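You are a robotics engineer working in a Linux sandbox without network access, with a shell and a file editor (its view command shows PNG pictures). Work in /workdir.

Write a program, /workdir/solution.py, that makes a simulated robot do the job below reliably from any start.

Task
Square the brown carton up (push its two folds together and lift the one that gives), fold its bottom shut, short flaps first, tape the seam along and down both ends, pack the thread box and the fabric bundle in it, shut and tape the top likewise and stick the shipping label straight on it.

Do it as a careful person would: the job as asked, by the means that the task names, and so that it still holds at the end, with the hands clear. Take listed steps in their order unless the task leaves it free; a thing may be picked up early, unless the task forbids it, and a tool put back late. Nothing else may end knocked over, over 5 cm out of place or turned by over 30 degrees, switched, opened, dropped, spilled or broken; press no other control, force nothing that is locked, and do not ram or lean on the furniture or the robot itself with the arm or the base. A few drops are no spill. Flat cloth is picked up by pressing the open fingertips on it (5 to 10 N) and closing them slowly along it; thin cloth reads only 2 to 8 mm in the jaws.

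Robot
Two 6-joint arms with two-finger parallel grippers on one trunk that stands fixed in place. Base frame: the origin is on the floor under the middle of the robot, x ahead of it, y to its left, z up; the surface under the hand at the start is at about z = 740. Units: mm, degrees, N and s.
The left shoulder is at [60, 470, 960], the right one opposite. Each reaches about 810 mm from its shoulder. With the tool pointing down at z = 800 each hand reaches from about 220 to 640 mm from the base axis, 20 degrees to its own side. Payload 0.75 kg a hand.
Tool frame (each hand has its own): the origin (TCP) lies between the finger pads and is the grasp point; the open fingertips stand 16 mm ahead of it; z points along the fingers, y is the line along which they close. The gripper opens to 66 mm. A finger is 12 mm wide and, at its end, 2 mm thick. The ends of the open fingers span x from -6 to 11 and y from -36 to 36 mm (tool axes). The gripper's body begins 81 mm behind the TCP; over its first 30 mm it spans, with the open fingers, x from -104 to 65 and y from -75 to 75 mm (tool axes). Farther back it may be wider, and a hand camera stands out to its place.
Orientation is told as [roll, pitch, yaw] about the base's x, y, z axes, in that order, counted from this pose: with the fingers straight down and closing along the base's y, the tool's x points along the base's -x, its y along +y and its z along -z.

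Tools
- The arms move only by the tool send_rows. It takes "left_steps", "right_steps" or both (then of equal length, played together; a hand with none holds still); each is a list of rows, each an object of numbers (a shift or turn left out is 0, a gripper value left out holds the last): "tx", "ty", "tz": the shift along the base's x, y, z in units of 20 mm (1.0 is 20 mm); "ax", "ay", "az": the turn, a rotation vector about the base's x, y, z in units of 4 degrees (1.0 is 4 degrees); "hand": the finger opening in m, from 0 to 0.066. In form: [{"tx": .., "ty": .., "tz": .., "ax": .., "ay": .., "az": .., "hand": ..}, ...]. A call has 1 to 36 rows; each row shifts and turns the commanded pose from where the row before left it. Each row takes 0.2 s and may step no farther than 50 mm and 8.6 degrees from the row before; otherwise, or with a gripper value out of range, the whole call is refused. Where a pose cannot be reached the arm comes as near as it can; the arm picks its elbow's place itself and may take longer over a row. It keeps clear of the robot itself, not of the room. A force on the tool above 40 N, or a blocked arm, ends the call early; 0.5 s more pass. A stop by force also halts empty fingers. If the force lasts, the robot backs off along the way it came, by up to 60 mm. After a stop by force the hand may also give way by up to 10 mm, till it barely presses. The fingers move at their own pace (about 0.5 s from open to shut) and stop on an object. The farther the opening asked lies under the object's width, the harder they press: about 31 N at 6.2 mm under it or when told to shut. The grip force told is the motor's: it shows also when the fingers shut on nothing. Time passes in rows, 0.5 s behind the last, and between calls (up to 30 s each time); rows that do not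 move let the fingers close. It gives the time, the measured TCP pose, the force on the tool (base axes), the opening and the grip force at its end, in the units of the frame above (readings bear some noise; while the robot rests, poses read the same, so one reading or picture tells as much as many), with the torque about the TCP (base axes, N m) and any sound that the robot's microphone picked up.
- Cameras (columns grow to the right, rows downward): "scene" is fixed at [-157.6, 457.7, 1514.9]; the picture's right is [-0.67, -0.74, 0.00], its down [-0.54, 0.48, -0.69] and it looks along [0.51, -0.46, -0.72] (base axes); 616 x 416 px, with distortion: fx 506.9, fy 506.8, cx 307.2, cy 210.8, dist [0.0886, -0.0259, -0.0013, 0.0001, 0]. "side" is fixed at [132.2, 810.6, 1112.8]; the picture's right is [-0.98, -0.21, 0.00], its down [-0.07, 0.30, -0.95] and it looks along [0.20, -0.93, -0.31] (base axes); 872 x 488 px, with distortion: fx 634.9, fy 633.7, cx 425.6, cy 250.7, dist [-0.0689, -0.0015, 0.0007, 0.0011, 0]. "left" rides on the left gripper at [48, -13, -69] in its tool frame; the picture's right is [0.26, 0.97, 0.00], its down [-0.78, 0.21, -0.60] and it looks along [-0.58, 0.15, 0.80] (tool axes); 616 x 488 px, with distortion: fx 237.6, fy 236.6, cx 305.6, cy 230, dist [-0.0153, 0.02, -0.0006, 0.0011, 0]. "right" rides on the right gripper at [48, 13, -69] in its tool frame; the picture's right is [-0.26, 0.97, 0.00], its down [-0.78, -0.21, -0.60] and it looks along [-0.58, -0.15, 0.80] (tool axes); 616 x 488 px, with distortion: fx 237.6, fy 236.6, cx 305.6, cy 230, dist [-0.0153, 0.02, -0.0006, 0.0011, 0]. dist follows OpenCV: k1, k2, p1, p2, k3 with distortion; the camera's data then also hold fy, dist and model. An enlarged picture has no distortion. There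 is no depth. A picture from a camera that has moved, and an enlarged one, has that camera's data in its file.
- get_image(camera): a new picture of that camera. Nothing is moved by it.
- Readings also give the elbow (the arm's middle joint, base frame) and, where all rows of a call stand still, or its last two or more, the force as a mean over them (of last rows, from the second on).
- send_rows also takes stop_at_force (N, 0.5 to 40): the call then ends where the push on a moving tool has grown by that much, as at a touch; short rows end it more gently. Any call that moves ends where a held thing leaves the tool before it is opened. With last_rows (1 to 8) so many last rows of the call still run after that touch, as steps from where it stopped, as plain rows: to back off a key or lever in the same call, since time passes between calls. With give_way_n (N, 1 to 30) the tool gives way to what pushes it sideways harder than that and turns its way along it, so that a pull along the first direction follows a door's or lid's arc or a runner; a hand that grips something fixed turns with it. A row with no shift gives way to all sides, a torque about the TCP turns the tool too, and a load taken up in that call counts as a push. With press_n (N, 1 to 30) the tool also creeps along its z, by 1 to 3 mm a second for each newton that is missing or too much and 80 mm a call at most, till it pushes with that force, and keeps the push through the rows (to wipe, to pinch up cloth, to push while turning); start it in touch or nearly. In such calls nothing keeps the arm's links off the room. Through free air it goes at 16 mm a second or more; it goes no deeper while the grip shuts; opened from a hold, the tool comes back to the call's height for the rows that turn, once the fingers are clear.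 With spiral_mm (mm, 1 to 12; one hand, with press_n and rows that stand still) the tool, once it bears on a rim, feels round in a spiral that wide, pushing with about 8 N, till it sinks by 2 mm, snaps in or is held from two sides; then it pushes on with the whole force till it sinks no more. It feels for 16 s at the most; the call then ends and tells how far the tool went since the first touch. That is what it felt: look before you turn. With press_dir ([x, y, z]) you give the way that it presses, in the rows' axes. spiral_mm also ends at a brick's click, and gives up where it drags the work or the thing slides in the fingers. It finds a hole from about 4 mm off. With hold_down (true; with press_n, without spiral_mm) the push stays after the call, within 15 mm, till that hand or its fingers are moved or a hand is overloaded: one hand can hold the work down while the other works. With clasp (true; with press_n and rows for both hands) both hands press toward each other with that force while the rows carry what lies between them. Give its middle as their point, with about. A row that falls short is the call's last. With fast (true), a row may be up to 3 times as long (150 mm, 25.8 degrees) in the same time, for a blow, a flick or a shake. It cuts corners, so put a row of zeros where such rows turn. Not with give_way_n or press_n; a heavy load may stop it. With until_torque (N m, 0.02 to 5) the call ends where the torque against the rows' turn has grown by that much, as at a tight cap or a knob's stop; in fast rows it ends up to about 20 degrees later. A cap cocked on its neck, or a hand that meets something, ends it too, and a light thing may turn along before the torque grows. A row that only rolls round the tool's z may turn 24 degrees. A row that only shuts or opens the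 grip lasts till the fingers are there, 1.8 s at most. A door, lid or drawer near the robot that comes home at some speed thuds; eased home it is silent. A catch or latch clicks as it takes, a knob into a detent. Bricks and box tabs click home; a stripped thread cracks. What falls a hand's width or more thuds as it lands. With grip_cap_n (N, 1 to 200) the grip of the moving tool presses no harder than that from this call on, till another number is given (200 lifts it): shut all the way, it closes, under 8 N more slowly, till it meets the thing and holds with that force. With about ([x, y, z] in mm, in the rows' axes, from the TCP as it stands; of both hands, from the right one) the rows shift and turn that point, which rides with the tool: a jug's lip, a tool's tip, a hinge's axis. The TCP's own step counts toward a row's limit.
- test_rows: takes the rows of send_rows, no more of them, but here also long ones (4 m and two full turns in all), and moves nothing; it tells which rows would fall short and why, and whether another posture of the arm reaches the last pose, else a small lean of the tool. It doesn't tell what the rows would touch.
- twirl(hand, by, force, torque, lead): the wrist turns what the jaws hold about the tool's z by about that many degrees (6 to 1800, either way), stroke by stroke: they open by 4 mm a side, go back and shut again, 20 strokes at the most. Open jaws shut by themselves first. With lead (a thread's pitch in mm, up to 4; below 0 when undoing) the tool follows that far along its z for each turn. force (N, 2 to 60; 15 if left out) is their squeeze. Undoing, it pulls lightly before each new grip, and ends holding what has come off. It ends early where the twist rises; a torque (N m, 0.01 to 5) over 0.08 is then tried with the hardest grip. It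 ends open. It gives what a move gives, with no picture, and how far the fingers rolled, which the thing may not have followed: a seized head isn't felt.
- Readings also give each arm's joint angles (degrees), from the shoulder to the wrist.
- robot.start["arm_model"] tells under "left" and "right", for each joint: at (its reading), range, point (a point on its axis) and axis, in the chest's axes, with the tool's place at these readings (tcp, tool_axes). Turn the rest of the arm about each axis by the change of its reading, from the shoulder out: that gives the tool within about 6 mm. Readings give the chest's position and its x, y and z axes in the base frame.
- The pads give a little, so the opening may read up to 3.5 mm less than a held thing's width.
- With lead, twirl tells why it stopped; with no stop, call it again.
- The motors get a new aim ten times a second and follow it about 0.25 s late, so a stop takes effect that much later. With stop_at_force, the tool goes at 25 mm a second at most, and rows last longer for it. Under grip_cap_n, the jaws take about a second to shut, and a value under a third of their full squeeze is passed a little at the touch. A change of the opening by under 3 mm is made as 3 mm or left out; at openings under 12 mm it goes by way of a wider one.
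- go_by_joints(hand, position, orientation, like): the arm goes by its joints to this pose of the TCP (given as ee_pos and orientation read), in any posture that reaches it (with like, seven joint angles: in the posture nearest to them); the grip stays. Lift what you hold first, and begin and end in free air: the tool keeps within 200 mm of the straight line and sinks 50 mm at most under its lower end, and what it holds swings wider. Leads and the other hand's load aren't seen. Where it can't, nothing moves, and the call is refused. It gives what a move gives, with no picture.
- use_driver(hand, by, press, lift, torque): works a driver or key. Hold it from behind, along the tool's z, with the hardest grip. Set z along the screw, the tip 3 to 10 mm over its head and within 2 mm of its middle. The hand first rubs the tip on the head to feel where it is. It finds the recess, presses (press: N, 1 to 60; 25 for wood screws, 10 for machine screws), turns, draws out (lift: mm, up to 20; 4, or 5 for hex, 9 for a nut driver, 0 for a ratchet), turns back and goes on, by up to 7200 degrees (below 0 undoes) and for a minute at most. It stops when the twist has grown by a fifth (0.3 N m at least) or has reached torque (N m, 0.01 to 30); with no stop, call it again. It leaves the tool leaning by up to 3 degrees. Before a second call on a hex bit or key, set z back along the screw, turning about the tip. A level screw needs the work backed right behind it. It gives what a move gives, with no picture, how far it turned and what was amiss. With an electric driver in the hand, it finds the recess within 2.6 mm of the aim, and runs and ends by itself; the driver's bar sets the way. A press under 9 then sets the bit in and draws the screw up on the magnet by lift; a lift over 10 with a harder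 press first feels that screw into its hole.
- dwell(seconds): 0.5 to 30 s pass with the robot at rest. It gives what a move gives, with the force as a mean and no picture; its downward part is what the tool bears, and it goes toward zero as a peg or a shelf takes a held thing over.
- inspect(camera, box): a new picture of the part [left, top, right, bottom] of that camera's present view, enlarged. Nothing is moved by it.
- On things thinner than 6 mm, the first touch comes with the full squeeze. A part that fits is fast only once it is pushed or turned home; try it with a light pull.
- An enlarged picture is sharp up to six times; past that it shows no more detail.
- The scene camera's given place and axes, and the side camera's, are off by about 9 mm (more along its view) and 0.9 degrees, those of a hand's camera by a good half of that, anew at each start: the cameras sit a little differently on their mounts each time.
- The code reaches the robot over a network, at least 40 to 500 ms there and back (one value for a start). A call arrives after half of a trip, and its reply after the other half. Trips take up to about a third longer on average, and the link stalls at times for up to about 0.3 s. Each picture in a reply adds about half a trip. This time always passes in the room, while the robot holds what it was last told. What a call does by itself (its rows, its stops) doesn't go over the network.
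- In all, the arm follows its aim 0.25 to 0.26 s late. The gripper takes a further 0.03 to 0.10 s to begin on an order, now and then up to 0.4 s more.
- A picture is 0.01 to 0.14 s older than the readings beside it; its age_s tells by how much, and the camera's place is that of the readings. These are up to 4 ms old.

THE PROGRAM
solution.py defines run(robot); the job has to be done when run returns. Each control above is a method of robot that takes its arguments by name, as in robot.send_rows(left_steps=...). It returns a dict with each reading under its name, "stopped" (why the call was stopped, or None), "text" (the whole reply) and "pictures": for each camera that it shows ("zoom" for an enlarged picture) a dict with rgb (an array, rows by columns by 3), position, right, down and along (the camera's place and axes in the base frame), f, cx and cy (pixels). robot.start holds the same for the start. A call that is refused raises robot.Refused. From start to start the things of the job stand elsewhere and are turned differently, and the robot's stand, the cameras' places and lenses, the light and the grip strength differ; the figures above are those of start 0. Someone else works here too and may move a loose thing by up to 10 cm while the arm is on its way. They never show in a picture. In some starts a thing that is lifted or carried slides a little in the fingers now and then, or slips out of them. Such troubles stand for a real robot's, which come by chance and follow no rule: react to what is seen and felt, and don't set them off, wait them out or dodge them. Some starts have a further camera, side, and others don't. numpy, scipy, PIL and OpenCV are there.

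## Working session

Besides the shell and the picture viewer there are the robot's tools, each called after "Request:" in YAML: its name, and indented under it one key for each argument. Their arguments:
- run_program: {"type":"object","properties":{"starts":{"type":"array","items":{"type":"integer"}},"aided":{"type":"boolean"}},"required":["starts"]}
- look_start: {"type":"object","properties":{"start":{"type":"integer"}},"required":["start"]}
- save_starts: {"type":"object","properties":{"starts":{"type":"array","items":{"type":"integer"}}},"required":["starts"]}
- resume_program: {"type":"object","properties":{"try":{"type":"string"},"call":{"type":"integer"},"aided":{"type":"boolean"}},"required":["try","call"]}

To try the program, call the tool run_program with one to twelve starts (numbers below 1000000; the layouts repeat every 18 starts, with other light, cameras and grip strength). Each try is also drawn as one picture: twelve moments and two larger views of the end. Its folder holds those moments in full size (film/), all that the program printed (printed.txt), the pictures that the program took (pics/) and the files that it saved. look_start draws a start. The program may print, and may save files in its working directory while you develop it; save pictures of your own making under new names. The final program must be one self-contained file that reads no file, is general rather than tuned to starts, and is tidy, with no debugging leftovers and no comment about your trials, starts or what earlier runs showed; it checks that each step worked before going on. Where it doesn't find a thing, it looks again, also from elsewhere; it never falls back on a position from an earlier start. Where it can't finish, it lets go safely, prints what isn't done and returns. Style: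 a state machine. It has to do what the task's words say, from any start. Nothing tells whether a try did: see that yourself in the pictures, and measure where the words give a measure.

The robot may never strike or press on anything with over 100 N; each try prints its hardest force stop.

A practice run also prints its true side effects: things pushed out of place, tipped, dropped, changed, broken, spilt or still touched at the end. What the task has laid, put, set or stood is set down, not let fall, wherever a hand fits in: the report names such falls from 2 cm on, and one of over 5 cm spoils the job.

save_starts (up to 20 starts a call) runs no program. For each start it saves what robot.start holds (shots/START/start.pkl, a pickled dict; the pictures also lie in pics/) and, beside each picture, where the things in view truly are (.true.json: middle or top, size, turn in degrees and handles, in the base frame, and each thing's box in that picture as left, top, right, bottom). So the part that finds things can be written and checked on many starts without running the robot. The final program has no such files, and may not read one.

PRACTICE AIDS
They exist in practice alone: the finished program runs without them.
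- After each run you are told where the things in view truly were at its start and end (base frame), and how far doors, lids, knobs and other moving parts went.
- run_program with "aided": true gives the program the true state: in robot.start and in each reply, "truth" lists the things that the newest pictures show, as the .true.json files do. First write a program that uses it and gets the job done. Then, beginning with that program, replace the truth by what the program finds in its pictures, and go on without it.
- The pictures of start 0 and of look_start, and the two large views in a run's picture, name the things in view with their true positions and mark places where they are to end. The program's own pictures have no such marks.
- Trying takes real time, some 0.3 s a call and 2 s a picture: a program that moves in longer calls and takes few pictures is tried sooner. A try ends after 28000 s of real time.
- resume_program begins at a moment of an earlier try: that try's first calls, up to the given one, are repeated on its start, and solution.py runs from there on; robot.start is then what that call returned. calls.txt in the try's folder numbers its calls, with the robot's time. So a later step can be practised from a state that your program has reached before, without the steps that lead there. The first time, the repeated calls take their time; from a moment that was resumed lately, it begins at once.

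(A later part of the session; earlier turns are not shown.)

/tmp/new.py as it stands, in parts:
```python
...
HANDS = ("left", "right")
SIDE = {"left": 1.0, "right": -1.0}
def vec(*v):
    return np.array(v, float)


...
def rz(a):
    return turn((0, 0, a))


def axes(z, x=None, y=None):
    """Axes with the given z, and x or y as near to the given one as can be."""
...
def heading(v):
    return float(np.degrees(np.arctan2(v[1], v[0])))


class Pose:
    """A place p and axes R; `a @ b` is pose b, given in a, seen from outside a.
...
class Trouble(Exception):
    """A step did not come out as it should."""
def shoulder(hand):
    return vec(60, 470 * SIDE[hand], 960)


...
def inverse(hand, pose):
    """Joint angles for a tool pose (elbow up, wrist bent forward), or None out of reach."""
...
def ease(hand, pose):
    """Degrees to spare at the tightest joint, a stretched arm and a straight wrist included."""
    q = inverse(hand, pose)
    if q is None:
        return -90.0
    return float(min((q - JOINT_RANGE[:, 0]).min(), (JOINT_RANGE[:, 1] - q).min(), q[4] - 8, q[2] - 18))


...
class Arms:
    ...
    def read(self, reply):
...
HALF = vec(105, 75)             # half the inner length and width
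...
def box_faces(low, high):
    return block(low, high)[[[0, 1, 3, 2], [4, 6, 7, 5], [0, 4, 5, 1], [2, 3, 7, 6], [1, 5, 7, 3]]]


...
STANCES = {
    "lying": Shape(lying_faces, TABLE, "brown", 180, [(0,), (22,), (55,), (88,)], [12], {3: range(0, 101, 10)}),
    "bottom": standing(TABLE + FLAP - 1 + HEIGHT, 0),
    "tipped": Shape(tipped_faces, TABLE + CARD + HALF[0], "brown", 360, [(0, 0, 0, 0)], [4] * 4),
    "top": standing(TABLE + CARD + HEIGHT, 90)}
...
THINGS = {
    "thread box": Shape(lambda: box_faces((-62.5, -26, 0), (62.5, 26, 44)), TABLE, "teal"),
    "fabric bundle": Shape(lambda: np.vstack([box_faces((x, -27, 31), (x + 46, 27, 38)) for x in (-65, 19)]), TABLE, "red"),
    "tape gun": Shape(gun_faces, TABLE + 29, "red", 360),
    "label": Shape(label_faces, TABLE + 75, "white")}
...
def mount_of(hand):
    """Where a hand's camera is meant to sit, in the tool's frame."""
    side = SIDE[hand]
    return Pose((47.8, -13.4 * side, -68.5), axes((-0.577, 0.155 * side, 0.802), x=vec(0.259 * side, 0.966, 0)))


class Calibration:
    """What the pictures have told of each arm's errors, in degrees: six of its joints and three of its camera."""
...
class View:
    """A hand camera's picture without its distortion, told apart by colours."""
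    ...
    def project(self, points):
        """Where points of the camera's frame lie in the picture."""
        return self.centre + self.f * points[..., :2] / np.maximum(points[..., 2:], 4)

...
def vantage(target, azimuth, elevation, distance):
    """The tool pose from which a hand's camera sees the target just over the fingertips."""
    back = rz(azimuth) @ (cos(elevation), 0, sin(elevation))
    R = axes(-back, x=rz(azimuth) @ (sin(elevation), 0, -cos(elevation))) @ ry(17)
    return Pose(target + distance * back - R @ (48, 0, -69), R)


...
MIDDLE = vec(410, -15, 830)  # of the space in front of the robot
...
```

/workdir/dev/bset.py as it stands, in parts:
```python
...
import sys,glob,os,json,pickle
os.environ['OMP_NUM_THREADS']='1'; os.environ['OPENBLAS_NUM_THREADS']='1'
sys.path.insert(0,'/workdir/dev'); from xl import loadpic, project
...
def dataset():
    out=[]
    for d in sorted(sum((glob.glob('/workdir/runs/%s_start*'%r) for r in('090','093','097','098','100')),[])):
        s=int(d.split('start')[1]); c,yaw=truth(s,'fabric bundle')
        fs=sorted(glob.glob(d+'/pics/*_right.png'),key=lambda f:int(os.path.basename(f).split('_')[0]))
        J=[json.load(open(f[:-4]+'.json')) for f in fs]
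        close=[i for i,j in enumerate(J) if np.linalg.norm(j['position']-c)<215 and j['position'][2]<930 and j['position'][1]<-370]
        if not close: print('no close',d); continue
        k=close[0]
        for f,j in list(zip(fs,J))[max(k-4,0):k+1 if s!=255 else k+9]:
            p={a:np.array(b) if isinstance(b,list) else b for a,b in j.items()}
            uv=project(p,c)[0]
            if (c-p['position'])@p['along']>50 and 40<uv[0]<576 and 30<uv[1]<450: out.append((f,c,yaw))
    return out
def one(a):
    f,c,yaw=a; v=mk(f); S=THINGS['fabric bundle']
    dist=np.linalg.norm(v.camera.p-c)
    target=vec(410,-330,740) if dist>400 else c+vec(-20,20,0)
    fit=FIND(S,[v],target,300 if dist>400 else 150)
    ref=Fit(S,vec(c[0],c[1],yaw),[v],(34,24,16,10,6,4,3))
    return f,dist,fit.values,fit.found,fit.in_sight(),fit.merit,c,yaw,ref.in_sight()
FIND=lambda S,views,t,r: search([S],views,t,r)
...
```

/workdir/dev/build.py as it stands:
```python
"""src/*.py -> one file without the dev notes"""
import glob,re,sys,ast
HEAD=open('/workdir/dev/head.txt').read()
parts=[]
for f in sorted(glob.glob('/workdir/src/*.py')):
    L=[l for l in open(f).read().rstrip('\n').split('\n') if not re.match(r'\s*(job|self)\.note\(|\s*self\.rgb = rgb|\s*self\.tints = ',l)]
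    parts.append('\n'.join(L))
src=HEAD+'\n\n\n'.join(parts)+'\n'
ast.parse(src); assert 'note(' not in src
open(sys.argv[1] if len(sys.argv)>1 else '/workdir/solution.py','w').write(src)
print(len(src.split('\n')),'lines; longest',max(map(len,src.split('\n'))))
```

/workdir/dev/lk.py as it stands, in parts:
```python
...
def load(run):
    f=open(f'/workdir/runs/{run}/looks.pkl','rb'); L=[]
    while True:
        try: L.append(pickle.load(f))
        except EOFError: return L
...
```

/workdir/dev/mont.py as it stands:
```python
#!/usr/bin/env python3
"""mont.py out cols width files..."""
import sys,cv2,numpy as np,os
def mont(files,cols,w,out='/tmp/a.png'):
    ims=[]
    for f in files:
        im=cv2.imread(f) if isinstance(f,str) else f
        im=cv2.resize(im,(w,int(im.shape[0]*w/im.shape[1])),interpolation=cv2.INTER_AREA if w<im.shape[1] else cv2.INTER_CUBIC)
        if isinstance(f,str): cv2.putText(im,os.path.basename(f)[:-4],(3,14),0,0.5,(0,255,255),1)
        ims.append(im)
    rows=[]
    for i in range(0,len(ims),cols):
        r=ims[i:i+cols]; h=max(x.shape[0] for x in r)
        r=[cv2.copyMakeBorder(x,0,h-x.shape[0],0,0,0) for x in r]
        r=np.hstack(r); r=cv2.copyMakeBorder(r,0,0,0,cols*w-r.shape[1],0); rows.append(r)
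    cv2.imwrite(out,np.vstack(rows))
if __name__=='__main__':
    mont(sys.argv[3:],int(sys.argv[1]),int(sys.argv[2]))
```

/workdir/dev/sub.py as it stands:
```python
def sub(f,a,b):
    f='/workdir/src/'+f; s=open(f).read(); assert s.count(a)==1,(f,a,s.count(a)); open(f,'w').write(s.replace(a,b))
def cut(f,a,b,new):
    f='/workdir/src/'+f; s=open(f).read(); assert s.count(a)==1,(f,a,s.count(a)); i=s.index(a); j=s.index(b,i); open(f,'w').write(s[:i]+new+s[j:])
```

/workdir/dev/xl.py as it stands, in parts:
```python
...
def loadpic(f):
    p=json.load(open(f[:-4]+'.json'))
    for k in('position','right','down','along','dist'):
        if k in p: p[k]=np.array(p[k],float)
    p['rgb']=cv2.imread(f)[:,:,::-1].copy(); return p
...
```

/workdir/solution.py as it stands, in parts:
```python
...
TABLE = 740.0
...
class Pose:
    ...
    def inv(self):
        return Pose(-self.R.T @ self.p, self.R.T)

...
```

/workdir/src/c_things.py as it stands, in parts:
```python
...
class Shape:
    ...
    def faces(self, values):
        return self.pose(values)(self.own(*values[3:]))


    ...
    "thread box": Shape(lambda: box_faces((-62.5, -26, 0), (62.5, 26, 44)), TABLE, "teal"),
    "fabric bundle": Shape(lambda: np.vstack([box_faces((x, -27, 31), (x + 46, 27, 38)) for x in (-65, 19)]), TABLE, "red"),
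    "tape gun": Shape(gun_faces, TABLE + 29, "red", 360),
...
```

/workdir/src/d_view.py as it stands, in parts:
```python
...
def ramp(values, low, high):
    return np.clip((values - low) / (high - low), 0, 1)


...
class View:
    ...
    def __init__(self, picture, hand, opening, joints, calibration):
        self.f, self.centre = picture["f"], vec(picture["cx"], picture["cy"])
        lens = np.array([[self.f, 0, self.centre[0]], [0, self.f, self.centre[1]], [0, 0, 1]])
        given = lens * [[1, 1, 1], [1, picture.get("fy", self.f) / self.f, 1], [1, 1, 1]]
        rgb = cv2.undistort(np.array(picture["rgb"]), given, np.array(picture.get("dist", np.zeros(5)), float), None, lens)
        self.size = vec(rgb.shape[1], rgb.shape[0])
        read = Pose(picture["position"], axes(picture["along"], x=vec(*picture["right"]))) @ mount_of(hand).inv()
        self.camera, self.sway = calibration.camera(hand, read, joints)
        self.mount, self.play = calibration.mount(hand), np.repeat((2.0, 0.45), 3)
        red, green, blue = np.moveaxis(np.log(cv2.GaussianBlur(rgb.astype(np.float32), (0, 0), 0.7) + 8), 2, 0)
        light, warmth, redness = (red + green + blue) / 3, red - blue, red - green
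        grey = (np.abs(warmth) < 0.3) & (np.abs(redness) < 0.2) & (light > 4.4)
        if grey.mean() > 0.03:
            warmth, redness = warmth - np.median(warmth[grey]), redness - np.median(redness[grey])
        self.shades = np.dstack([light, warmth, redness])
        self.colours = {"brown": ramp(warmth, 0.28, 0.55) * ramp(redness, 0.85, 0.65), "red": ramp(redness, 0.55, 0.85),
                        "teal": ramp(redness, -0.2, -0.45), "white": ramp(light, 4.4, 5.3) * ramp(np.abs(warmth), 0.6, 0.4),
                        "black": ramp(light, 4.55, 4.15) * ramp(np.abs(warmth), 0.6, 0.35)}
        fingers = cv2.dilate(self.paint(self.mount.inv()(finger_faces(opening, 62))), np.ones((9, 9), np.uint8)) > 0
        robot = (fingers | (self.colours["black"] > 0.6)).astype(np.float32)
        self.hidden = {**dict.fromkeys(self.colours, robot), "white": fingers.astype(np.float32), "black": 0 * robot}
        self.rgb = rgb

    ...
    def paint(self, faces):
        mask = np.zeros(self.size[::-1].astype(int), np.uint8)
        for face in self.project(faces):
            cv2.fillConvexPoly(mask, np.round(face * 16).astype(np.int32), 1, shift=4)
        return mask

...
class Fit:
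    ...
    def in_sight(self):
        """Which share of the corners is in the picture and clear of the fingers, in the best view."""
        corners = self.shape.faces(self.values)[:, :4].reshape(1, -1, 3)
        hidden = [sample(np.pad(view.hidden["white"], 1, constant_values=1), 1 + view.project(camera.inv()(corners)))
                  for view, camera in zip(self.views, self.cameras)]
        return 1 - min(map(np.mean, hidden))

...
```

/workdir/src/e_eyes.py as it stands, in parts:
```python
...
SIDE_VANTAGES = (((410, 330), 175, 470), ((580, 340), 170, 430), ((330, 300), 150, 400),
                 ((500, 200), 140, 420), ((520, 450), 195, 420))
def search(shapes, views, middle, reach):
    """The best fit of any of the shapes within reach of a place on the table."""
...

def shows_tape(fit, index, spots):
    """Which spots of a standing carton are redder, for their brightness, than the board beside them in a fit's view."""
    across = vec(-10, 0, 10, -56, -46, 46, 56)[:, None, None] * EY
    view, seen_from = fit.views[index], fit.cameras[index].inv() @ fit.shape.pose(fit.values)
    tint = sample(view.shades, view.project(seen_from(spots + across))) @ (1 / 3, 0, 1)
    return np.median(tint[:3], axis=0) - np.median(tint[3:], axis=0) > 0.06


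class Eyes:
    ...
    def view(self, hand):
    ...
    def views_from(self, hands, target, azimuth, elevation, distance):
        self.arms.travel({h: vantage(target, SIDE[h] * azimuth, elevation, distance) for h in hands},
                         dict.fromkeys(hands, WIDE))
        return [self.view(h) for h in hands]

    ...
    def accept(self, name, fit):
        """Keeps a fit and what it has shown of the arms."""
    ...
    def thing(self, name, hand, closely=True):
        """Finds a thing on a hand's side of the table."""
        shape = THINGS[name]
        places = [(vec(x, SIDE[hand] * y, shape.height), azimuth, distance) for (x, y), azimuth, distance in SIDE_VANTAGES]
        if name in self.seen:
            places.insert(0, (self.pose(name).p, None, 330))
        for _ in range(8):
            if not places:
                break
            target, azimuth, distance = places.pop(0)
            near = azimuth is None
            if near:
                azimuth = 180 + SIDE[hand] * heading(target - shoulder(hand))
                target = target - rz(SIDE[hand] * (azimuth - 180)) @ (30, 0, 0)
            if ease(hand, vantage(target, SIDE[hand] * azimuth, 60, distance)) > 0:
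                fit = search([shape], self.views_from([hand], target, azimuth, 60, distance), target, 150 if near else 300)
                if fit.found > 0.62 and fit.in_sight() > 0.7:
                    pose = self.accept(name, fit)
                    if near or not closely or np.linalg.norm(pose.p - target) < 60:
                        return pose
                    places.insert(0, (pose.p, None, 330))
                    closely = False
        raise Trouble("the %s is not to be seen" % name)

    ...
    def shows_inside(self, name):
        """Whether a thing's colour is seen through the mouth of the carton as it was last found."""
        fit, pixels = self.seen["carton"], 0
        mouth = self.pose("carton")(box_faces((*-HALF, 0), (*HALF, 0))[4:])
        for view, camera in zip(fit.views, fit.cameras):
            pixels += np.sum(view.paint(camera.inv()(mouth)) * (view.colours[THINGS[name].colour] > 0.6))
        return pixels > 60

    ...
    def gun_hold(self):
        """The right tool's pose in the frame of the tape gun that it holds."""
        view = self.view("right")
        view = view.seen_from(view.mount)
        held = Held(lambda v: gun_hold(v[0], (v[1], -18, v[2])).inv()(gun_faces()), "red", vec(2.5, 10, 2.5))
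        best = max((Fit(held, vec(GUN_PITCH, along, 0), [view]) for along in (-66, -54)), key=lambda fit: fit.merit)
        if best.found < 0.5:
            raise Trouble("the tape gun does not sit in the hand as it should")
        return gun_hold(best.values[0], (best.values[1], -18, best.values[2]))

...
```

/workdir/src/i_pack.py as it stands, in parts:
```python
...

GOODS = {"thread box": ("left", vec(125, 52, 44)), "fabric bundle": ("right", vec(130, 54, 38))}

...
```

```bash
cd /workdir; cp -r src src_100; cp solution.py good_100.py; python3 - <<'E'
import sys; sys.path.insert(0,'dev')
from sub import sub
sub('d_view.py','''                        "teal": ramp(redness, -0.2, -0.45),''','''                        "rose": ramp(2 * redness - warmth, 0.2, 0.45) * ramp(redness, 0.35, 0.55),
                        "teal": ramp(redness, -0.2, -0.45),''')
sub('c_things.py','''for x in (-65, 19)]), TABLE, "red"),''','''for x in (-65, 19)]), TABLE, "rose"),''')
sub('e_eyes.py','''def shows_tape(''','''def single_out(shape, view, middle, reach):
    """A good fit of the shape, or None. A patch of its colour that fits badly is something else, and is passed over."""
    for _ in range(4):
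        fit, like = search([shape], [view], middle, reach), view.colours[shape.colour]
        if fit.found > 0.62 and fit.in_sight() > 0.7:
            return fit
        patches = cv2.connectedComponents((like > 0.2).astype(np.uint8))[1]
        covered = patches[view.paint(fit.cameras[0].inv()(shape.faces(fit.values))) * patches > 0]
        if not len(covered):
            break
        like[patches == np.bincount(covered).argmax()] = 0
    return None


def shows_tape(''')
E
python3 dev/build.py /tmp/s.py; sed -i 's/^    return f,dist,fit.values/    if fit is None: return f,dist,vec(0,0,0),0,0,0,c,yaw,ref.in_sight()\n    return f,dist,fit.values/' dev/bset.py; time python3 dev/bset.py /tmp/s.py 'FIND=lambda S,views,t,r: single_out(S,views[0],t,r)'
```

```text
2086 lines; longest 125
miss 090_start198 229_right.png 410 [0. 0. 0.] 0 0 0
miss 093_start206 195_right.png 419 [0. 0. 0.] 0 0 0
miss 093_start207 205_right.png 423 [0. 0. 0.] 0 0 0
miss 098_start216 166_right.png 411 [0. 0. 0.] 0 0 0
miss 100_start255 346_right.png 469 [0. 0. 0.] 0 0 0
ok 75 bad 0 miss 5 hidden 5
0 15 found pct5/50 [0.84, 0.85] err med [ 4.4 -0.7 -1.9] mad [4.6 2.9 2.5]
230 25 found pct5/50 [0.8, 0.84] err med [ 8.5 -5.3 -1.9] mad [6.1 4.7 2.3]
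400 35 found pct5/50 [0.76, 0.84] err med [-1.4 -9.5 -2.5] mad [11.4 11.3  2.5]
real	0m36.365s
user	1m6.375s
sys	0m0.942s
```

```bash
cd /workdir; cat > dev/bun.py <<'E'
import sys,glob,os,json
sys.path.insert(0,'/workdir/dev'); from xl import loadpic
exec(open(sys.argv[1]).read())
def mk(f,hand='right'):
    p=loadpic(f); read=Pose(p['position'],axes(p['along'],x=vec(*p['right'])))@mount_of(hand).inv()
    v=View(p,hand,66,inverse(hand,read),Calibration())
    v.rgb=cv2.undistort(p['rgb'],np.array([[p['f'],0,p['cx']],[0,p['fy'],p['cy']],[0,0,1]]),p['dist'],None,np.array([[p['f'],0,p['cx']],[0,p['f'],p['cy']],[0,0,1]]))
    return v
ims=[]
for r,n,c in (('100_start255',327,(650,-484)),('100_start255',331,(715,-520)),('100_start255',341,(715,-520)),('100_start255',350,(715,-520)),('100_start255',346,(715,-520)),
              ('090_start198',229,(465,-490)),('093_start206',195,(565,-490)),('093_start207',205,(465,-490)),('098_start216',166,(465,-490)),('100_start255',344,(715,-520))):
    v=mk('/workdir/runs/%s/pics/%d_right.png'%(r,n)); S=THINGS['fabric bundle']
    fit=search([S],[v],vec(*c,740),40)
    print(r,n,fit.values.round(),round(fit.found,2),fit.sought,round(fit.merit,1),round(fit.in_sight(),2))
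    P=v.project(fit.cameras[0].inv()(S.faces(fit.values))); c=P.reshape(-1,2).mean(0); k=2.5 if n!=331 else 1.5
    M=np.array([[k,0,120-k*c[0]],[0,k,120-k*c[1]]])
    a=cv2.warpAffine(v.rgb,M,(240,240),flags=cv2.INTER_CUBIC); b=cv2.warpAffine((v.colours[S.colour]*255).astype(np.uint8),M,(240,240)); b=np.dstack([b,b,b])
    for f in P: cv2.polylines(b,[np.round(f*k+M[:,2]).astype(np.int32)],True,(0,255,0))
    ims.append(np.vstack([a,b]))
cv2.imwrite('/tmp/a.png',np.vstack([np.hstack(ims[:5]),np.hstack(ims[5:])])[:,:,::-1])
E
python3 dev/bun.py /tmp/s.py
```

```text
100_start255 327 [ 659. -495.    0.] 0.83 99.0 65.1 1.0
100_start255 331 [ 724. -519.    2.] 0.84 126.0 108.7 1.0
100_start255 341 [ 723. -525.    3.] 0.8 80.0 44.3 1.0
100_start255 350 [ 710. -534.    1.] 0.75 71.0 38.2 1.0
100_start255 346 [ 704. -529.   -1.] 0.74 48.0 14.8 0.62
090_start198 229 [ 481. -493.    2.] 0.83 60.0 38.4 0.63
093_start206 195 [ 555. -485.    5.] 0.72 56.0 24.0 0.68
093_start207 205 [ 454. -467.    4.] 0.77 57.0 30.4 0.62
098_start216 166 [ 462. -491.   -1.] 0.81 62.0 38.4 0.68
100_start255 344 [ 695. -543.   -2.] 0.69 62.0 15.7 1.0
```

View /tmp/a.png

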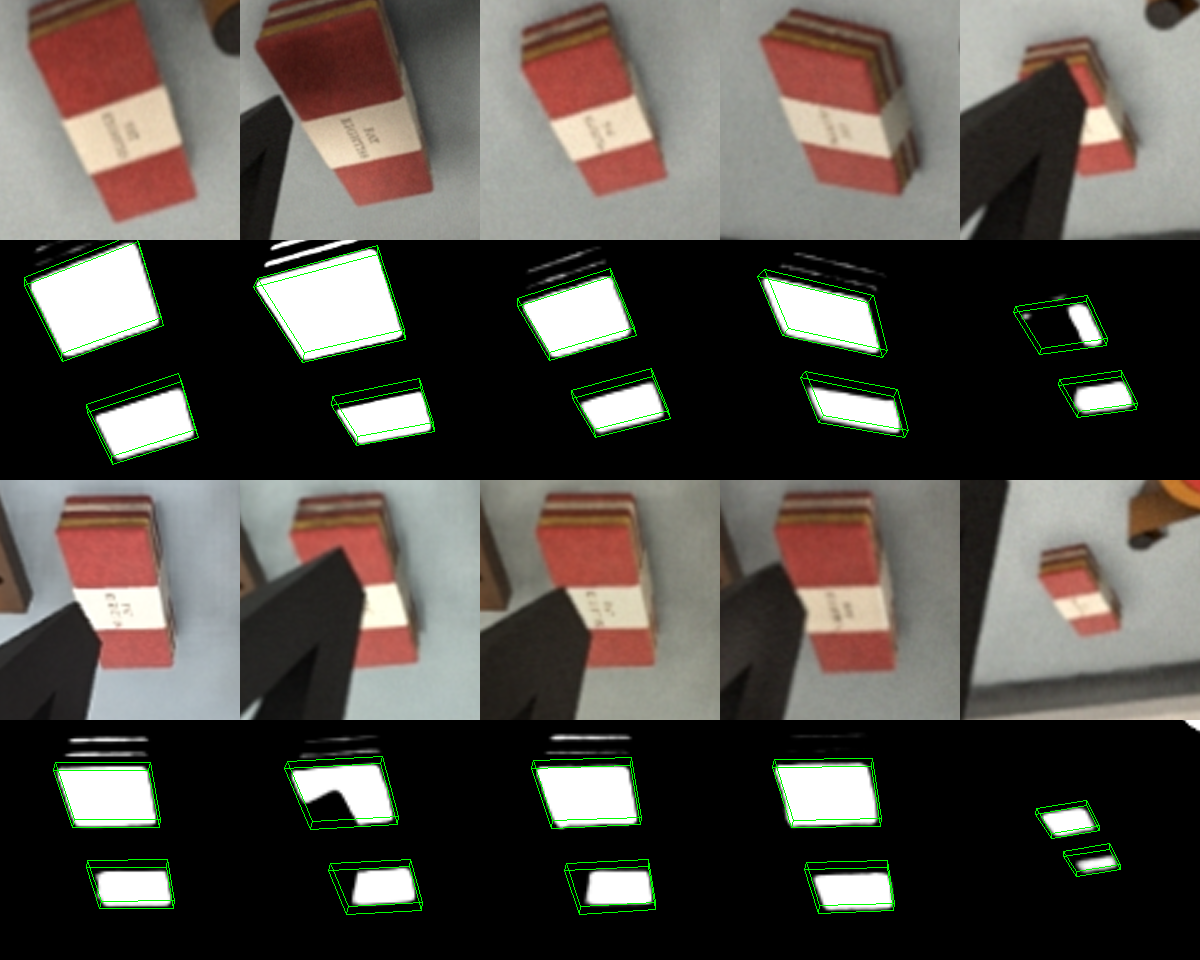

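```bash
cd /workdir; python3 - <<'E'
import sys; sys.path.insert(0,'dev')
from sub import sub
sub('e_eyes.py','''        if fit.found > 0.62 and fit.in_sight() > 0.7:
            return fit
        patches''','''        if fit.found > 0.62:
            return fit
        patches''')
sub('e_eyes.py','''                fit = search([shape], self.views_from([hand], target, azimuth, 60, distance), target, 150 if near else 300)
                if fit.found > 0.62 and fit.in_sight() > 0.7:
                    pose = self.accept(name, fit)
''','''                view = self.views_from([hand], target, azimuth, 60, distance)[0]
                fit = single_out(shape, view, target, 170 if near else 320)
                if fit and fit.in_sight() <= 0.7:
                    places.insert(0, (shape.pose(fit.values).p, None, 330))
                elif fit:
                    pose = self.accept(name, fit)
''')
E
grep -n "for _ in range(8)" -B8 -A24 src/e_eyes.py
```

```text
96-        raise Trouble("the carton is not to be seen")
97-
98-    def thing(self, name, hand, closely=True):
99-        """Finds a thing on a hand's side of the table."""
100-        shape = THINGS[name]
101-        places = [(vec(x, SIDE[hand] * y, shape.height), azimuth, distance) for (x, y), azimuth, distance in SIDE_VANTAGES]
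102-        if name in self.seen:
103-            places.insert(0, (self.pose(name).p, None, 330))
104:        for _ in range(8):
105-            if not places:
106-                break
107-            target, azimuth, distance = places.pop(0)
108-            near = azimuth is None
109-            if near:
110-                azimuth = 180 + SIDE[hand] * heading(target - shoulder(hand))
111-                target = target - rz(SIDE[hand] * (azimuth - 180)) @ (30, 0, 0)
112-            if ease(hand, vantage(target, SIDE[hand] * azimuth, 60, distance)) > 0:
113-                view = self.views_from([hand], target, azimuth, 60, distance)[0]
114-                fit = single_out(shape, view, target, 170 if near else 320)
115-                if fit and fit.in_sight() <= 0.7:
116-                    places.insert(0, (shape.pose(fit.values).p, None, 330))
117-                elif fit:
118-                    pose = self.accept(name, fit)
119-                    if near or not closely or np.linalg.norm(pose.p - target) < 60:
120-                        return pose
121-                    places.insert(0, (pose.p, None, 330))
122-                    closely = False
123-        raise Trouble("the %s is not to be seen" % name)
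124-
125-    def label_fallen(self):
126-        """Looks at the label from two sides. Tells whether it has come off its feeder and leans on that."""
127-        target = self.pose("label").p * (1, 1, 0) + (-30, 0, TABLE + 50)
128-        views = [self.views_from(["left"], target, azimuth, 50, 300)[0] for azimuth in (145, 205)]
```

```bash
cd /workdir; python3 - <<'E'
import sys; sys.path.insert(0,'dev')
from sub import sub
s=open('src/e_eyes.py').read()
a=s.index("        for _ in range(8):\n            if not places"); b=s.index('        raise Trouble("the %s is not to be seen" % name)')
s=s[:a]+'''        for _ in range(12):
            if not places:
                break
            target, azimuth, distance = places.pop(0)
            near = azimuth is None
            if near:
                azimuth = 180 + SIDE[hand] * heading(target - shoulder(hand))
                target = target - rz(SIDE[hand] * (azimuth - 180)) @ (30, 0, 0)
            if ease(hand, vantage(target, SIDE[hand] * azimuth, 60, distance)) <= 0:
                continue
            fit = single_out(shape, self.views_from([hand], target, azimuth, 60, distance)[0], target, 170 if near else 320)
            if fit:
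                place = shape.pose(fit.values).p
                central = np.linalg.norm(place - target) < 60
                if fit.in_sight() > 0.7:
                    self.accept(name, fit)
                    if near or central or not closely:
                        return self.pose(name)
                    closely = False
                if not (near and central):
                    places.insert(0, (place, None, 330))
'''+s[b:]
open('src/e_eyes.py','w').write(s)
E
python3 dev/build.py /tmp/s.py; cat > dev/wset.py <<'E'
"""wset.py program: every thing searched for in all side pictures of the unaided tries; finds are clustered by layout"""
import sys,glob,os,json,pickle
os.environ['OMP_NUM_THREADS']='1'; os.environ['OPENBLAS_NUM_THREADS']='1'
sys.path.insert(0,'/workdir/dev'); from xl import loadpic, project
exec(open(sys.argv[1]).read())
cv2.setNumThreads(1)
from multiprocessing import Pool
def mk(f,hand):
    p=loadpic(f); read=Pose(p['position'],axes(p['along'],x=vec(*p['right'])))@mount_of(hand).inv()
    return View(p,hand,66,inverse(hand,read),Calibration())
D=[]
for d in sorted(sum((glob.glob('/workdir/runs/%s_start*'%r) for r in('090','093','097','098','100')),[])):
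    s=int(d.split('start')[1])
    for hand in HANDS:
        fs=sorted(glob.glob(d+'/pics/*_%s.png'%hand),key=lambda f:int(os.path.basename(f).split('_')[0]))
        for f in fs:
            j=json.load(open(f[:-4]+'.json'))
            for k,((x,y),az,dist) in enumerate(SIDE_VANTAGES):
                t=vec(x,SIDE[hand]*y,770); c=vantage(t,SIDE[hand]*az,60,dist)@mount_of(hand)
                if np.linalg.norm(c.p-j['position'])<55 and c.R[:,2]@j['along']>0.985: D.append((s,f,hand,k,t)); break
def one(a):
    s,f,hand,k,t=a; out=[]
    for name in (('label','thread box') if hand=='left' else ('tape gun',)):
        v=mk(f,hand); S=THINGS[name]; old=search([S],[v],t,300); new=single_out(S,v,t,320)
        out.append((name,s%18,f[14:].replace('/pics/',' '),k,old.values if old.found>0.62 and old.in_sight()>0.7 else None,new and (new.values,new.found,new.in_sight())))
    return out
print(len(D)); R=sum(Pool(2).map(one,D),[]); pickle.dump(R,open('/tmp/wset.pkl','wb'))
for name in('label','thread box','tape gun'):
    Q=[r for r in R if r[0]==name]; same=sum(r[4] is not None and r[5] is not None and np.linalg.norm((r[4]-r[5][0])[:2])<20 for r in Q)
    print(name,len(Q),'same',same,'neither',sum(r[4] is None and r[5] is None for r in Q))
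    for r in Q:
        if (r[4] is None)!=(r[5] is None) or (r[4] is not None and np.linalg.norm((r[4]-r[5][0])[:2])>=20):
            ref=[q[4] for q in Q if q[1]==r[1] and q[4] is not None]
            print('  ',r[1:4],'old',None if r[4] is None else r[4].round(),'new',r[5] and (r[5][0].round(),round(float(r[5][1]),2),round(float(r[5][2]),2)),'layout',np.median(ref,0).round() if ref else None)
E
time python3 dev/wset.py /tmp/s.py
```

```text
2091 lines; longest 125
203
label 99 same 45 neither 41
   (1, '090_start199 007_left.png', 0) old None new (array([649., 334.,  -8.]), 0.79, 1.0) layout [650. 328.  -2.]
   (6, '093_start204 008_left.png', 0) old None new (array([677., 315., -10.]), 0.77, 1.0) layout [671. 324.  -7.]
   (6, '093_start204 302_left.png', 0) old None new (array([674., 305.,  -9.]), 0.78, 1.0) layout [671. 324.  -7.]
   (13, '097_start211 008_left.png', 0) old None new (array([675., 227.,   2.]), 0.78, 1.0) layout None
   (13, '097_start211 011_left.png', 1) old None new (array([688., 241.,  10.]), 0.64, 1.0) layout None
   (13, '097_start211 298_left.png', 0) old None new (array([672., 236.,   2.]), 0.79, 1.0) layout None
   (1, '098_start217 300_left.png', 0) old None new (array([656., 326.,  -9.]), 0.7, 1.0) layout [650. 328.  -2.]
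   (3, '098_start219 307_left.png', 0) old None new (array([646., 287., -20.]), 0.64, 1.0) layout [616. 313. -24.]
   (4, '100_start220 007_left.png', 0) old None new (array([598., 261., -11.]), 0.8, 1.0) layout [610. 269. -11.]
   (4, '100_start220 289_left.png', 0) old None new (array([617., 262., -11.]), 0.73, 1.0) layout [610. 269. -11.]
   (3, '100_start237 007_left.png', 0) old None new (array([611., 320., -21.]), 0.8, 1.0) layout [616. 313. -24.]
   (3, '100_start237 302_left.png', 0) old None new (array([640., 306., -19.]), 0.72, 1.0) layout [616. 313. -24.]
   (3, '100_start255 007_left.png', 0) old None new (array([613., 318., -21.]), 0.8, 1.0) layout [616. 313. -24.]
thread box 99 same 63 neither 33
   (10, '093_start208 012_left.png', 1) old None new (array([391., 254., -10.]), 0.85, 0.5) layout [391. 230. -11.]
   (4, '100_start220 010_left.png', 1) old None new (array([404., 277., -89.]), 0.88, 0.5) layout [406. 272. -87.]
   (3, '100_start255 009_left.png', 1) old None new (array([428., 319., -98.]), 0.91, 0.65) layout [440. 306. -98.]
tape gun 104 same 74 neither 5
   (3, '090_start201 333_right.png', 1) old None new (array([ 475., -330.,  -20.]), 0.94, 0.58) layout [ 489. -351.  -18.]
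   (4, '090_start202 336_right.png', 1) old None new (array([ 446., -379.,    1.]), 0.95, 0.58) layout [ 463. -394.    3.]
   (5, '090_start203 330_right.png', 1) old None new (array([ 465., -351.,    4.]), 0.79, 0.58) layout [ 458. -335.    8.]
   (10, '093_start208 338_right.png', 1) old None new (array([ 469., -373.,    3.]), 0.95, 0.58) layout [ 480. -370.    8.]
   (13, '097_start211 339_right.png', 1) old None new (array([ 487., -340.,   -1.]), 0.95, 0.58) layout [ 498. -347.    3.]
   (14, '097_start212 421_right.png', 1) old None new (array([ 455., -363.,    6.]), 0.95, 0.58) layout [ 482. -360.    9.]
   (15, '097_start213 363_right.png', 1) old None new (array([ 443., -323.,    4.]), 0.92, 0.58) layout [ 451. -325.    5.]
   (17, '097_start215 324_right.png', 1) old None new (array([ 475., -395.,    6.]), 0.95, 0.58) layout [ 501. -385.   10.]
   (3, '098_start201 320_right.png', 1) old None new (array([ 475., -331.,  -21.]), 0.94, 0.58) layout [ 489. -351.  -18.]
   (3, '098_start219 333_right.png', 1) old None new (array([ 470., -335.,  -18.]), 0.95, 0.58) layout [ 489. -351.  -18.]
   (5, '100_start221 336_right.png', 1) old None new (array([ 467., -348.,    4.]), 0.72, 0.58) layout [ 458. -335.    8.]
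   (3, '100_start237 326_right.png', 1) old None new (array([ 466., -335.,  -19.]), 0.95, 0.58) layout [ 489. -351.  -18.]
   (3, '100_start255 324_right.png', 1) old None new (array([ 475., -337.,  -21.]), 0.95, 0.58) layout [ 489. -351.  -18.]
   (3, '100_start255 346_right.png', 1) old None new (array([ 473., -339.,  -21.]), 0.95, 0.58) layout [ 489. -351.  -18.]
   (3, '100_start255 350_right.png', 3) old None new (array([ 464., -337.,  -21.]), 0.91, 0.58) layout [ 489. -351.  -18.]
   (3, '100_start255 352_right.png', 4) old None new (array([ 477., -343.,  -20.]), 0.78, 0.58) layout [ 489. -351.  -18.]
   (3, '100_start255 367_right.png', 1) old None new (array([ 475., -337.,  -21.]), 0.95, 0.58) layout [ 489. -351.  -18.]
   (3, '100_start255 371_right.png', 3) old None new (array([ 464., -336.,  -21.]), 0.93, 0.58) layout [ 489. -351.  -18.]
   (3, '100_start255 373_right.png', 4) old None new (array([ 476., -344.,  -20.]), 0.78, 0.58) layout [ 489. -351.  -18.]
   (3, '100_start255 385_right.png', 1) old None new (array([ 474., -339.,  -20.]), 0.95, 0.58) layout [ 489. -351.  -18.]
   (3, '100_start255 389_right.png', 3) old None new (array([ 463., -337.,  -21.]), 0.93, 0.58) layout [ 489. -351.  -18.]
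   (3, '100_start255 391_right.png', 4) old None new (array([ 471., -345.,  -20.]), 0.78, 0.58) layout [ 489. -351.  -18.]
   (3, '100_start255 402_right.png', 1) old None new (array([ 474., -337.,  -21.]), 0.95, 0.58) layout [ 489. -351.  -18.]
   (3, '100_start255 407_right.png', 3) old None new (array([ 464., -335.,  -21.]), 0.93, 0.58) layout [ 489. -351.  -18.]
   (3, '100_start255 409_right.png', 4) old None new (array([ 472., -345.,  -20.]), 0.81, 0.58) layout [ 489. -351.  -18.]
real	2m50.751s
user	5m29.050s
sys	0m2.621s
```

```bash
cd /workdir; cat > dev/inside.py <<'E'
import sys,glob,os,json,pickle
os.environ['OMP_NUM_THREADS']='1'; os.environ['OPENBLAS_NUM_THREADS']='1'
sys.path.insert(0,'/workdir/dev'); from xl import loadpic, project
exec(open(sys.argv[1]).read())
cv2.setNumThreads(1)
from multiprocessing import Pool
def mk(f,hand):
    p=loadpic(f); read=Pose(p['position'],axes(p['along'],x=vec(*p['right'])))@mount_of(hand).inv()
    return View(p,hand,66,inverse(hand,read),Calibration())
num=lambda f:int(os.path.basename(f).split('_')[0])
def one(d):
    fs=sorted(glob.glob(d+'/pics/*.png'),key=num); out=d[14:]
    c=(vantage(MIDDLE,138,55,430)@mount_of('left')).p
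    J=lambda f: json.load(open(f[:-4]+'.json'))
    L=[f for f in fs if f.endswith('left.png') and np.linalg.norm(J(f)['position']-c)<50 and os.path.exists(d+'/pics/%03d_right.png'%(num(f)+1))]
    k=0
    for f in L[len(L)//2-1:]:
        vs=[mk(f,'left'),mk(d+'/pics/%03d_right.png'%(num(f)+1),'right')]
        S=copy(STANCES['top']); S.usual=S.usual[:1]; S.ranges={}
        fit=search([S],vs,vec(410,-30,800),50)
        if fit.found<0.7: continue
        mouth=S.pose(fit.values)(box_faces((*-HALF,0),(*HALF,0))[4:])
        n={col:int(sum(np.sum(v.paint(cam.inv()(mouth))*(v.colours[col]>0.6)) for v,cam in zip(fit.views,fit.cameras))) for col in('teal','red','rose')}
        out+='  %d:%d/%d/%d'%(num(f),*n.values())
    return out
for o in Pool(2).map(one,sorted(glob.glob('/workdir/runs/100_*')+glob.glob('/workdir/runs/097_*'))): print(o)
E
time python3 dev/inside.py /tmp/s.py
```

```text
097_start210  249:0/0/0  266:0/0/0  282:0/0/0  303:0/0/0  327:1887/61/96  358:1682/1339/1674  374:820/660/952
097_start211  276:0/0/0  294:0/0/0  311:0/0/0  334:1869/52/79  361:1777/1270/1768  512:0/0/0
097_start212  345:0/0/0  359:0/0/0  372:0/0/0  448:1438/1421/1929
097_start213  275:0/0/0  289:0/0/6  309:0/0/0  331:0/0/0  355:1595/61/99  387:1271/1262/1707
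097_start214  240:0/0/0  255:0/0/0  268:0/0/0  285:0/0/0  311:1895/51/79  339:1831/1264/1727  353:856/712/1008
097_start215  267:0/0/0  276:0/0/0  292:0/0/0  317:1732/70/107  346:1646/1307/1760  360:936/714/954  455:0/0/0  492:0/0/0
100_start220  242:0/0/0  256:0/0/0  269:0/0/2  286:0/0/0  309:2014/59/94  335:1699/1293/1749
100_start221  254:0/0/0  286:0/0/2
100_start223  284:0/0/0  301:0/0/0  313:0/0/0  338:1797/35/73  369:1672/1130/1630  382:786/678/922  482:0/0/0
100_start236  272:0/0/0  288:0/0/0  317:1829/56/94  340:1843/60/95  363:1734/1314/1779  377:378/720/974
100_start237  248:0/0/0  264:0/0/0  279:0/0/0  299:0/0/0  320:1925/59/87  366:789/736/986  468:0/0/0  511:0/0/0
100_start255  250:0/0/0  266:0/0/0  279:0/0/0  297:0/0/0  318:1920/56/88  336:1882/50/84  356:1870/51/87  377:1877/53/88  395:1930/54/92  413:1910/53/89
real	0m18.602s
user	0m34.942s
sys	0m0.494s
```

```bash
cd /workdir; python3 - <<'E'
import sys; sys.path.insert(0,'dev')
from sub import sub
sub('e_eyes.py','return pixels > 60','return pixels > 200')
E
cat src/j_label.py; cat runs/100_start236/printed.txt; ls runs/100_start236/pics | grep png | tail -22 | tr '\n' ' '
```

```text
# ---------------------------------------------------------------- the label

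def label_place(box):
    return box @ Pose((0, 30, CARD))


class Pinch:
    """The left fingers over and under an edge of the label: its near end (side 0) or its left edge (side -90).

    The hand may stand at a slant to that edge. It is turned about the line of closing for that, so the edge stays level.
    """

    DEPTH = 14.0

    def __init__(self, side, slant, camera):
        self.inward, self.slant = rz(side) @ EX, slant
        self.span = np.abs(self.inward[:2]) @ LABEL
        R = rz(side) @ axes((cos(25), 0, -sin(25)), x=camera * EY) @ ry(camera * slant)
        self.hold = tool((self.DEPTH - self.span / 2) * self.inward, R)  # in the label's frame

    def lowering(self, box, angle):
        """The hand's pose while the label, stuck at its other edge, rises to the fingers at this angle."""
        place, free = label_place(box), self.span - self.DEPTH
        return (place @ self.hold).shifted(free * (1 - cos(angle)) * place.R @ self.inward + (free * sin(angle) + 2) * EZ)


def next_when_sealed(job):
    """The state that follows for the packed and taped carton; None when the job is done."""
    job.label = job.eyes.stuck_label()
    job.note("label %s" % (job.label and np.r_[job.box.inv()(job.label.p)[:2], wrap(job.label.yaw - job.box.yaw, 180)]))
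    if not job.label:
        return shift_carton if astray(job.box, 50, 18) else take_label
    return None if job.wiped else wipe_label


def take_label(job):
    """Pinches the end of the label that stands out and draws it off the feeder."""
    arms = job.arms

    def grip(pinch, along=0.0, up=0.0):
        label = facing_away(job.eyes.pose("label"), "left")
        return (label @ pinch.hold).shifted(label.R @ (along, 0, up))

    def merit(pinch):
        poses = [grip(pinch, -45, 70), grip(pinch), grip(pinch, -100, 31), pinch.lowering(job.box, 5)]
        poses += line(grip(pinch, -100, 140), pinch.lowering(job.box, 42).shifted(30 * EZ), 12)
        return min(25, *(ease("left", pose) for pose in poses)) - abs(pinch.slant) / 3

    if job.pinch and job.eyes.label_fallen():
        return take_fallen_label
    job.eyes.thing("label", "left")
    pinch = job.pinch = max((Pinch(0, slant, camera) for slant in range(-30, 31, 10) for camera in (1, -1)), key=merit)
    job.approach("label", lambda: {"left": grip(pinch, -45, 70)}, {"left": 36})
    job.must(arms.move({"left": grip(pinch, -35, 5)}, step=12), "met something at the label")
    arms.settle(["left"])
    job.note("pregrasp")
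    job.must(arms.move({"left": grip(pinch)}, step=6), "met something at the label")
    arms.grip({"left": 0})
    job.note("pinched")
    job.must(arms.move({"left": [grip(pinch, -50, 6), grip(pinch, -100, 31)]}, step=7), "could not draw the label off")
    job.note("drawn")
    return lift_label


def take_fallen_label(job):
    """Pinches a label that leans on its feeder by its left edge, and lifts it off."""
    arms = job.arms
    job.pinch = Pinch(-90, -10, -1)

    def grip(out=0.0, off=0.0, up=0.0):
        label = job.eyes.pose("label") @ label_slope(job.eyes.seen["label"].values[3])
        return {"left": (label @ job.pinch.hold.shifted((4, out - 2, off))).shifted(up * EZ)}

    job.approach("label", lambda: grip(50, 25, 45), {"left": 26})
    job.must(arms.move(grip(34, 8), step=10), "met something beside the label")
    arms.settle(["left"])
    job.note("pregrasp")
    job.must(arms.move(grip(), step=6), "met something at the label")
    arms.move(grip(0, 8), rows=5, grips={"left": 0})
    job.note("pinched")
    job.must(arms.move(grip(0, 45, 15), step=7), "could not lift the label")
    job.note("drawn")
    return lift_label


def lift_label(job):
    """Lifts the label, which hangs from the fingers, higher than the carton."""
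    arms = job.arms
    arms.shift({"left": max(job.box.p[2] + 120 - arms.tip("left")[2], 15) * EZ})
    arms.settle(["left"])
    return carry_label


def carry_label(job):
    """Brings the label over its place."""
    job.find_carton(["right"])
    job.must(job.arms.move({"left": job.pinch.lowering(job.box, 42).shifted(30 * EZ)}), "could not carry the label")
    job.arms.settle(["left"])
    job.note("label over")
    return lay_label


def label_finger(label, x, y=0.0, height=0.0, push=0.0):
    """The right hand's shut fingers on the label."""
    return (label @ tool((x, y, height), leaning(-EY, 28, -EY))).pushing(-push * EZ)


def lay_label(job):
    """Lays the label down from its free edge, and holds it there while the left fingers leave it."""
    arms, pinch, place = job.arms, job.pinch, label_place(job.box)

    def finger(inward, *rest):
        return label_finger(place, *inward * pinch.inward[:2], *rest)

    way, edge = [pinch.lowering(job.box, angle) for angle in (42, 34, 26, 18, 11, 5)], pinch.span / 2 - 17
    job.must(arms.move({"left": way}, step=7), "could not lay the label down")
    job.note("label laid")
    arms.travel({"right": finger(edge, 30)}, grips={"right": 0})
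    dabs = [finger(edge), finger(edge, 0, 7), finger(edge, 14), finger(5, 16), finger(5), finger(5, 0, 7)]
    job.must(arms.move({"right": dabs}, step=8), "could not press the label")
    job.note("pressed")
    arms.move({"left": way[-1].shifted(7 * EZ)}, rows=4, grips={"left": 14})
    job.note("opened")
    arms.shift({"left": place.R @ (3 * EZ - 35 * pinch.inward)}, step=5)
    job.note("out")
    arms.shift({"left": place.R @ (-40, 70, 70)})
    arms.move({"right": finger(5, 60)}, step=12)
    return look_at_carton


def wipe_label(job):
    """Strokes the label down from its middle to its ends and corners, while the left hand holds the carton."""
    arms = job.arms
    label = job.label @ Pose(R=rz(180 * (job.label.R[:, 0] @ job.box.R[:, 0] < 0)))
    holding = job.box @ tool((-90, 50, CARD), leaning(rz(30) @ EY, 50, -rz(30) @ EY))
    arms.travel({"left": holding.shifted(30 * EZ), "right": label_finger(label, 10, 0, 30)}, grips=dict.fromkeys(HANDS, 0))
    job.must(arms.move({"left": [holding, holding.pushing(-17 * EZ)]}, step=8), "could not hold the carton")
    strokes = []
    for x, y in ((-50, 0), (54, 0), (-50, 27), (-50, -27), (54, -27), (54, 27)):
        strokes += [label_finger(label, *spot)
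                    for spot in ((0, y / 3, 14), (0, y / 3, 0, 6), (x / 4, y, 0, 6), (x, y, 0, 6), (x, y, 14))]
    job.must(arms.move({"right": strokes}, step=14), "could not wipe the label on")
    job.note("wiped")
    arms.move({"left": holding.shifted((-30, 70, 70)), "right": arms.aim["right"].shifted((0, -80, 70))})
    job.wiped = True
    return look_at_carton
pack: a thing slipped out of the fingers
lay_label: a thing slipped out of the fingers
Done.
380_right.png 381_left.png 401_right.png 403_right.png 405_right.png 412_right.png 418_right.png 420_left.png 422_left.png 442_left.png 444_left.png 457_right.png 481_left.png 482_right.png 484_right.png 486_left.png 488_left.png 497_right.png 506_left.png 507_right.png 516_left.png 517_right.png 
```

```bash
cd /workdir; P=runs/100_start236/pics; python3 dev/mont.py 3 616 $P/486_left.png $P/488_left.png $P/497_right.png $P/506_left.png $P/507_right.png $P/516_left.png; sed -n 483,510p runs/100_start236/calls.txt | cut -c1-200 | tr '\n' ';'; ls runs/100_start236/film
```

```text
00_0s.png
01_43s.png
02_67s.png
03_109s.png
04_166s.png
05_242s.png
06_305s.png
07_430s.png
08_601s.png
09_781s.png
10_868s.png
11_987s.png
```

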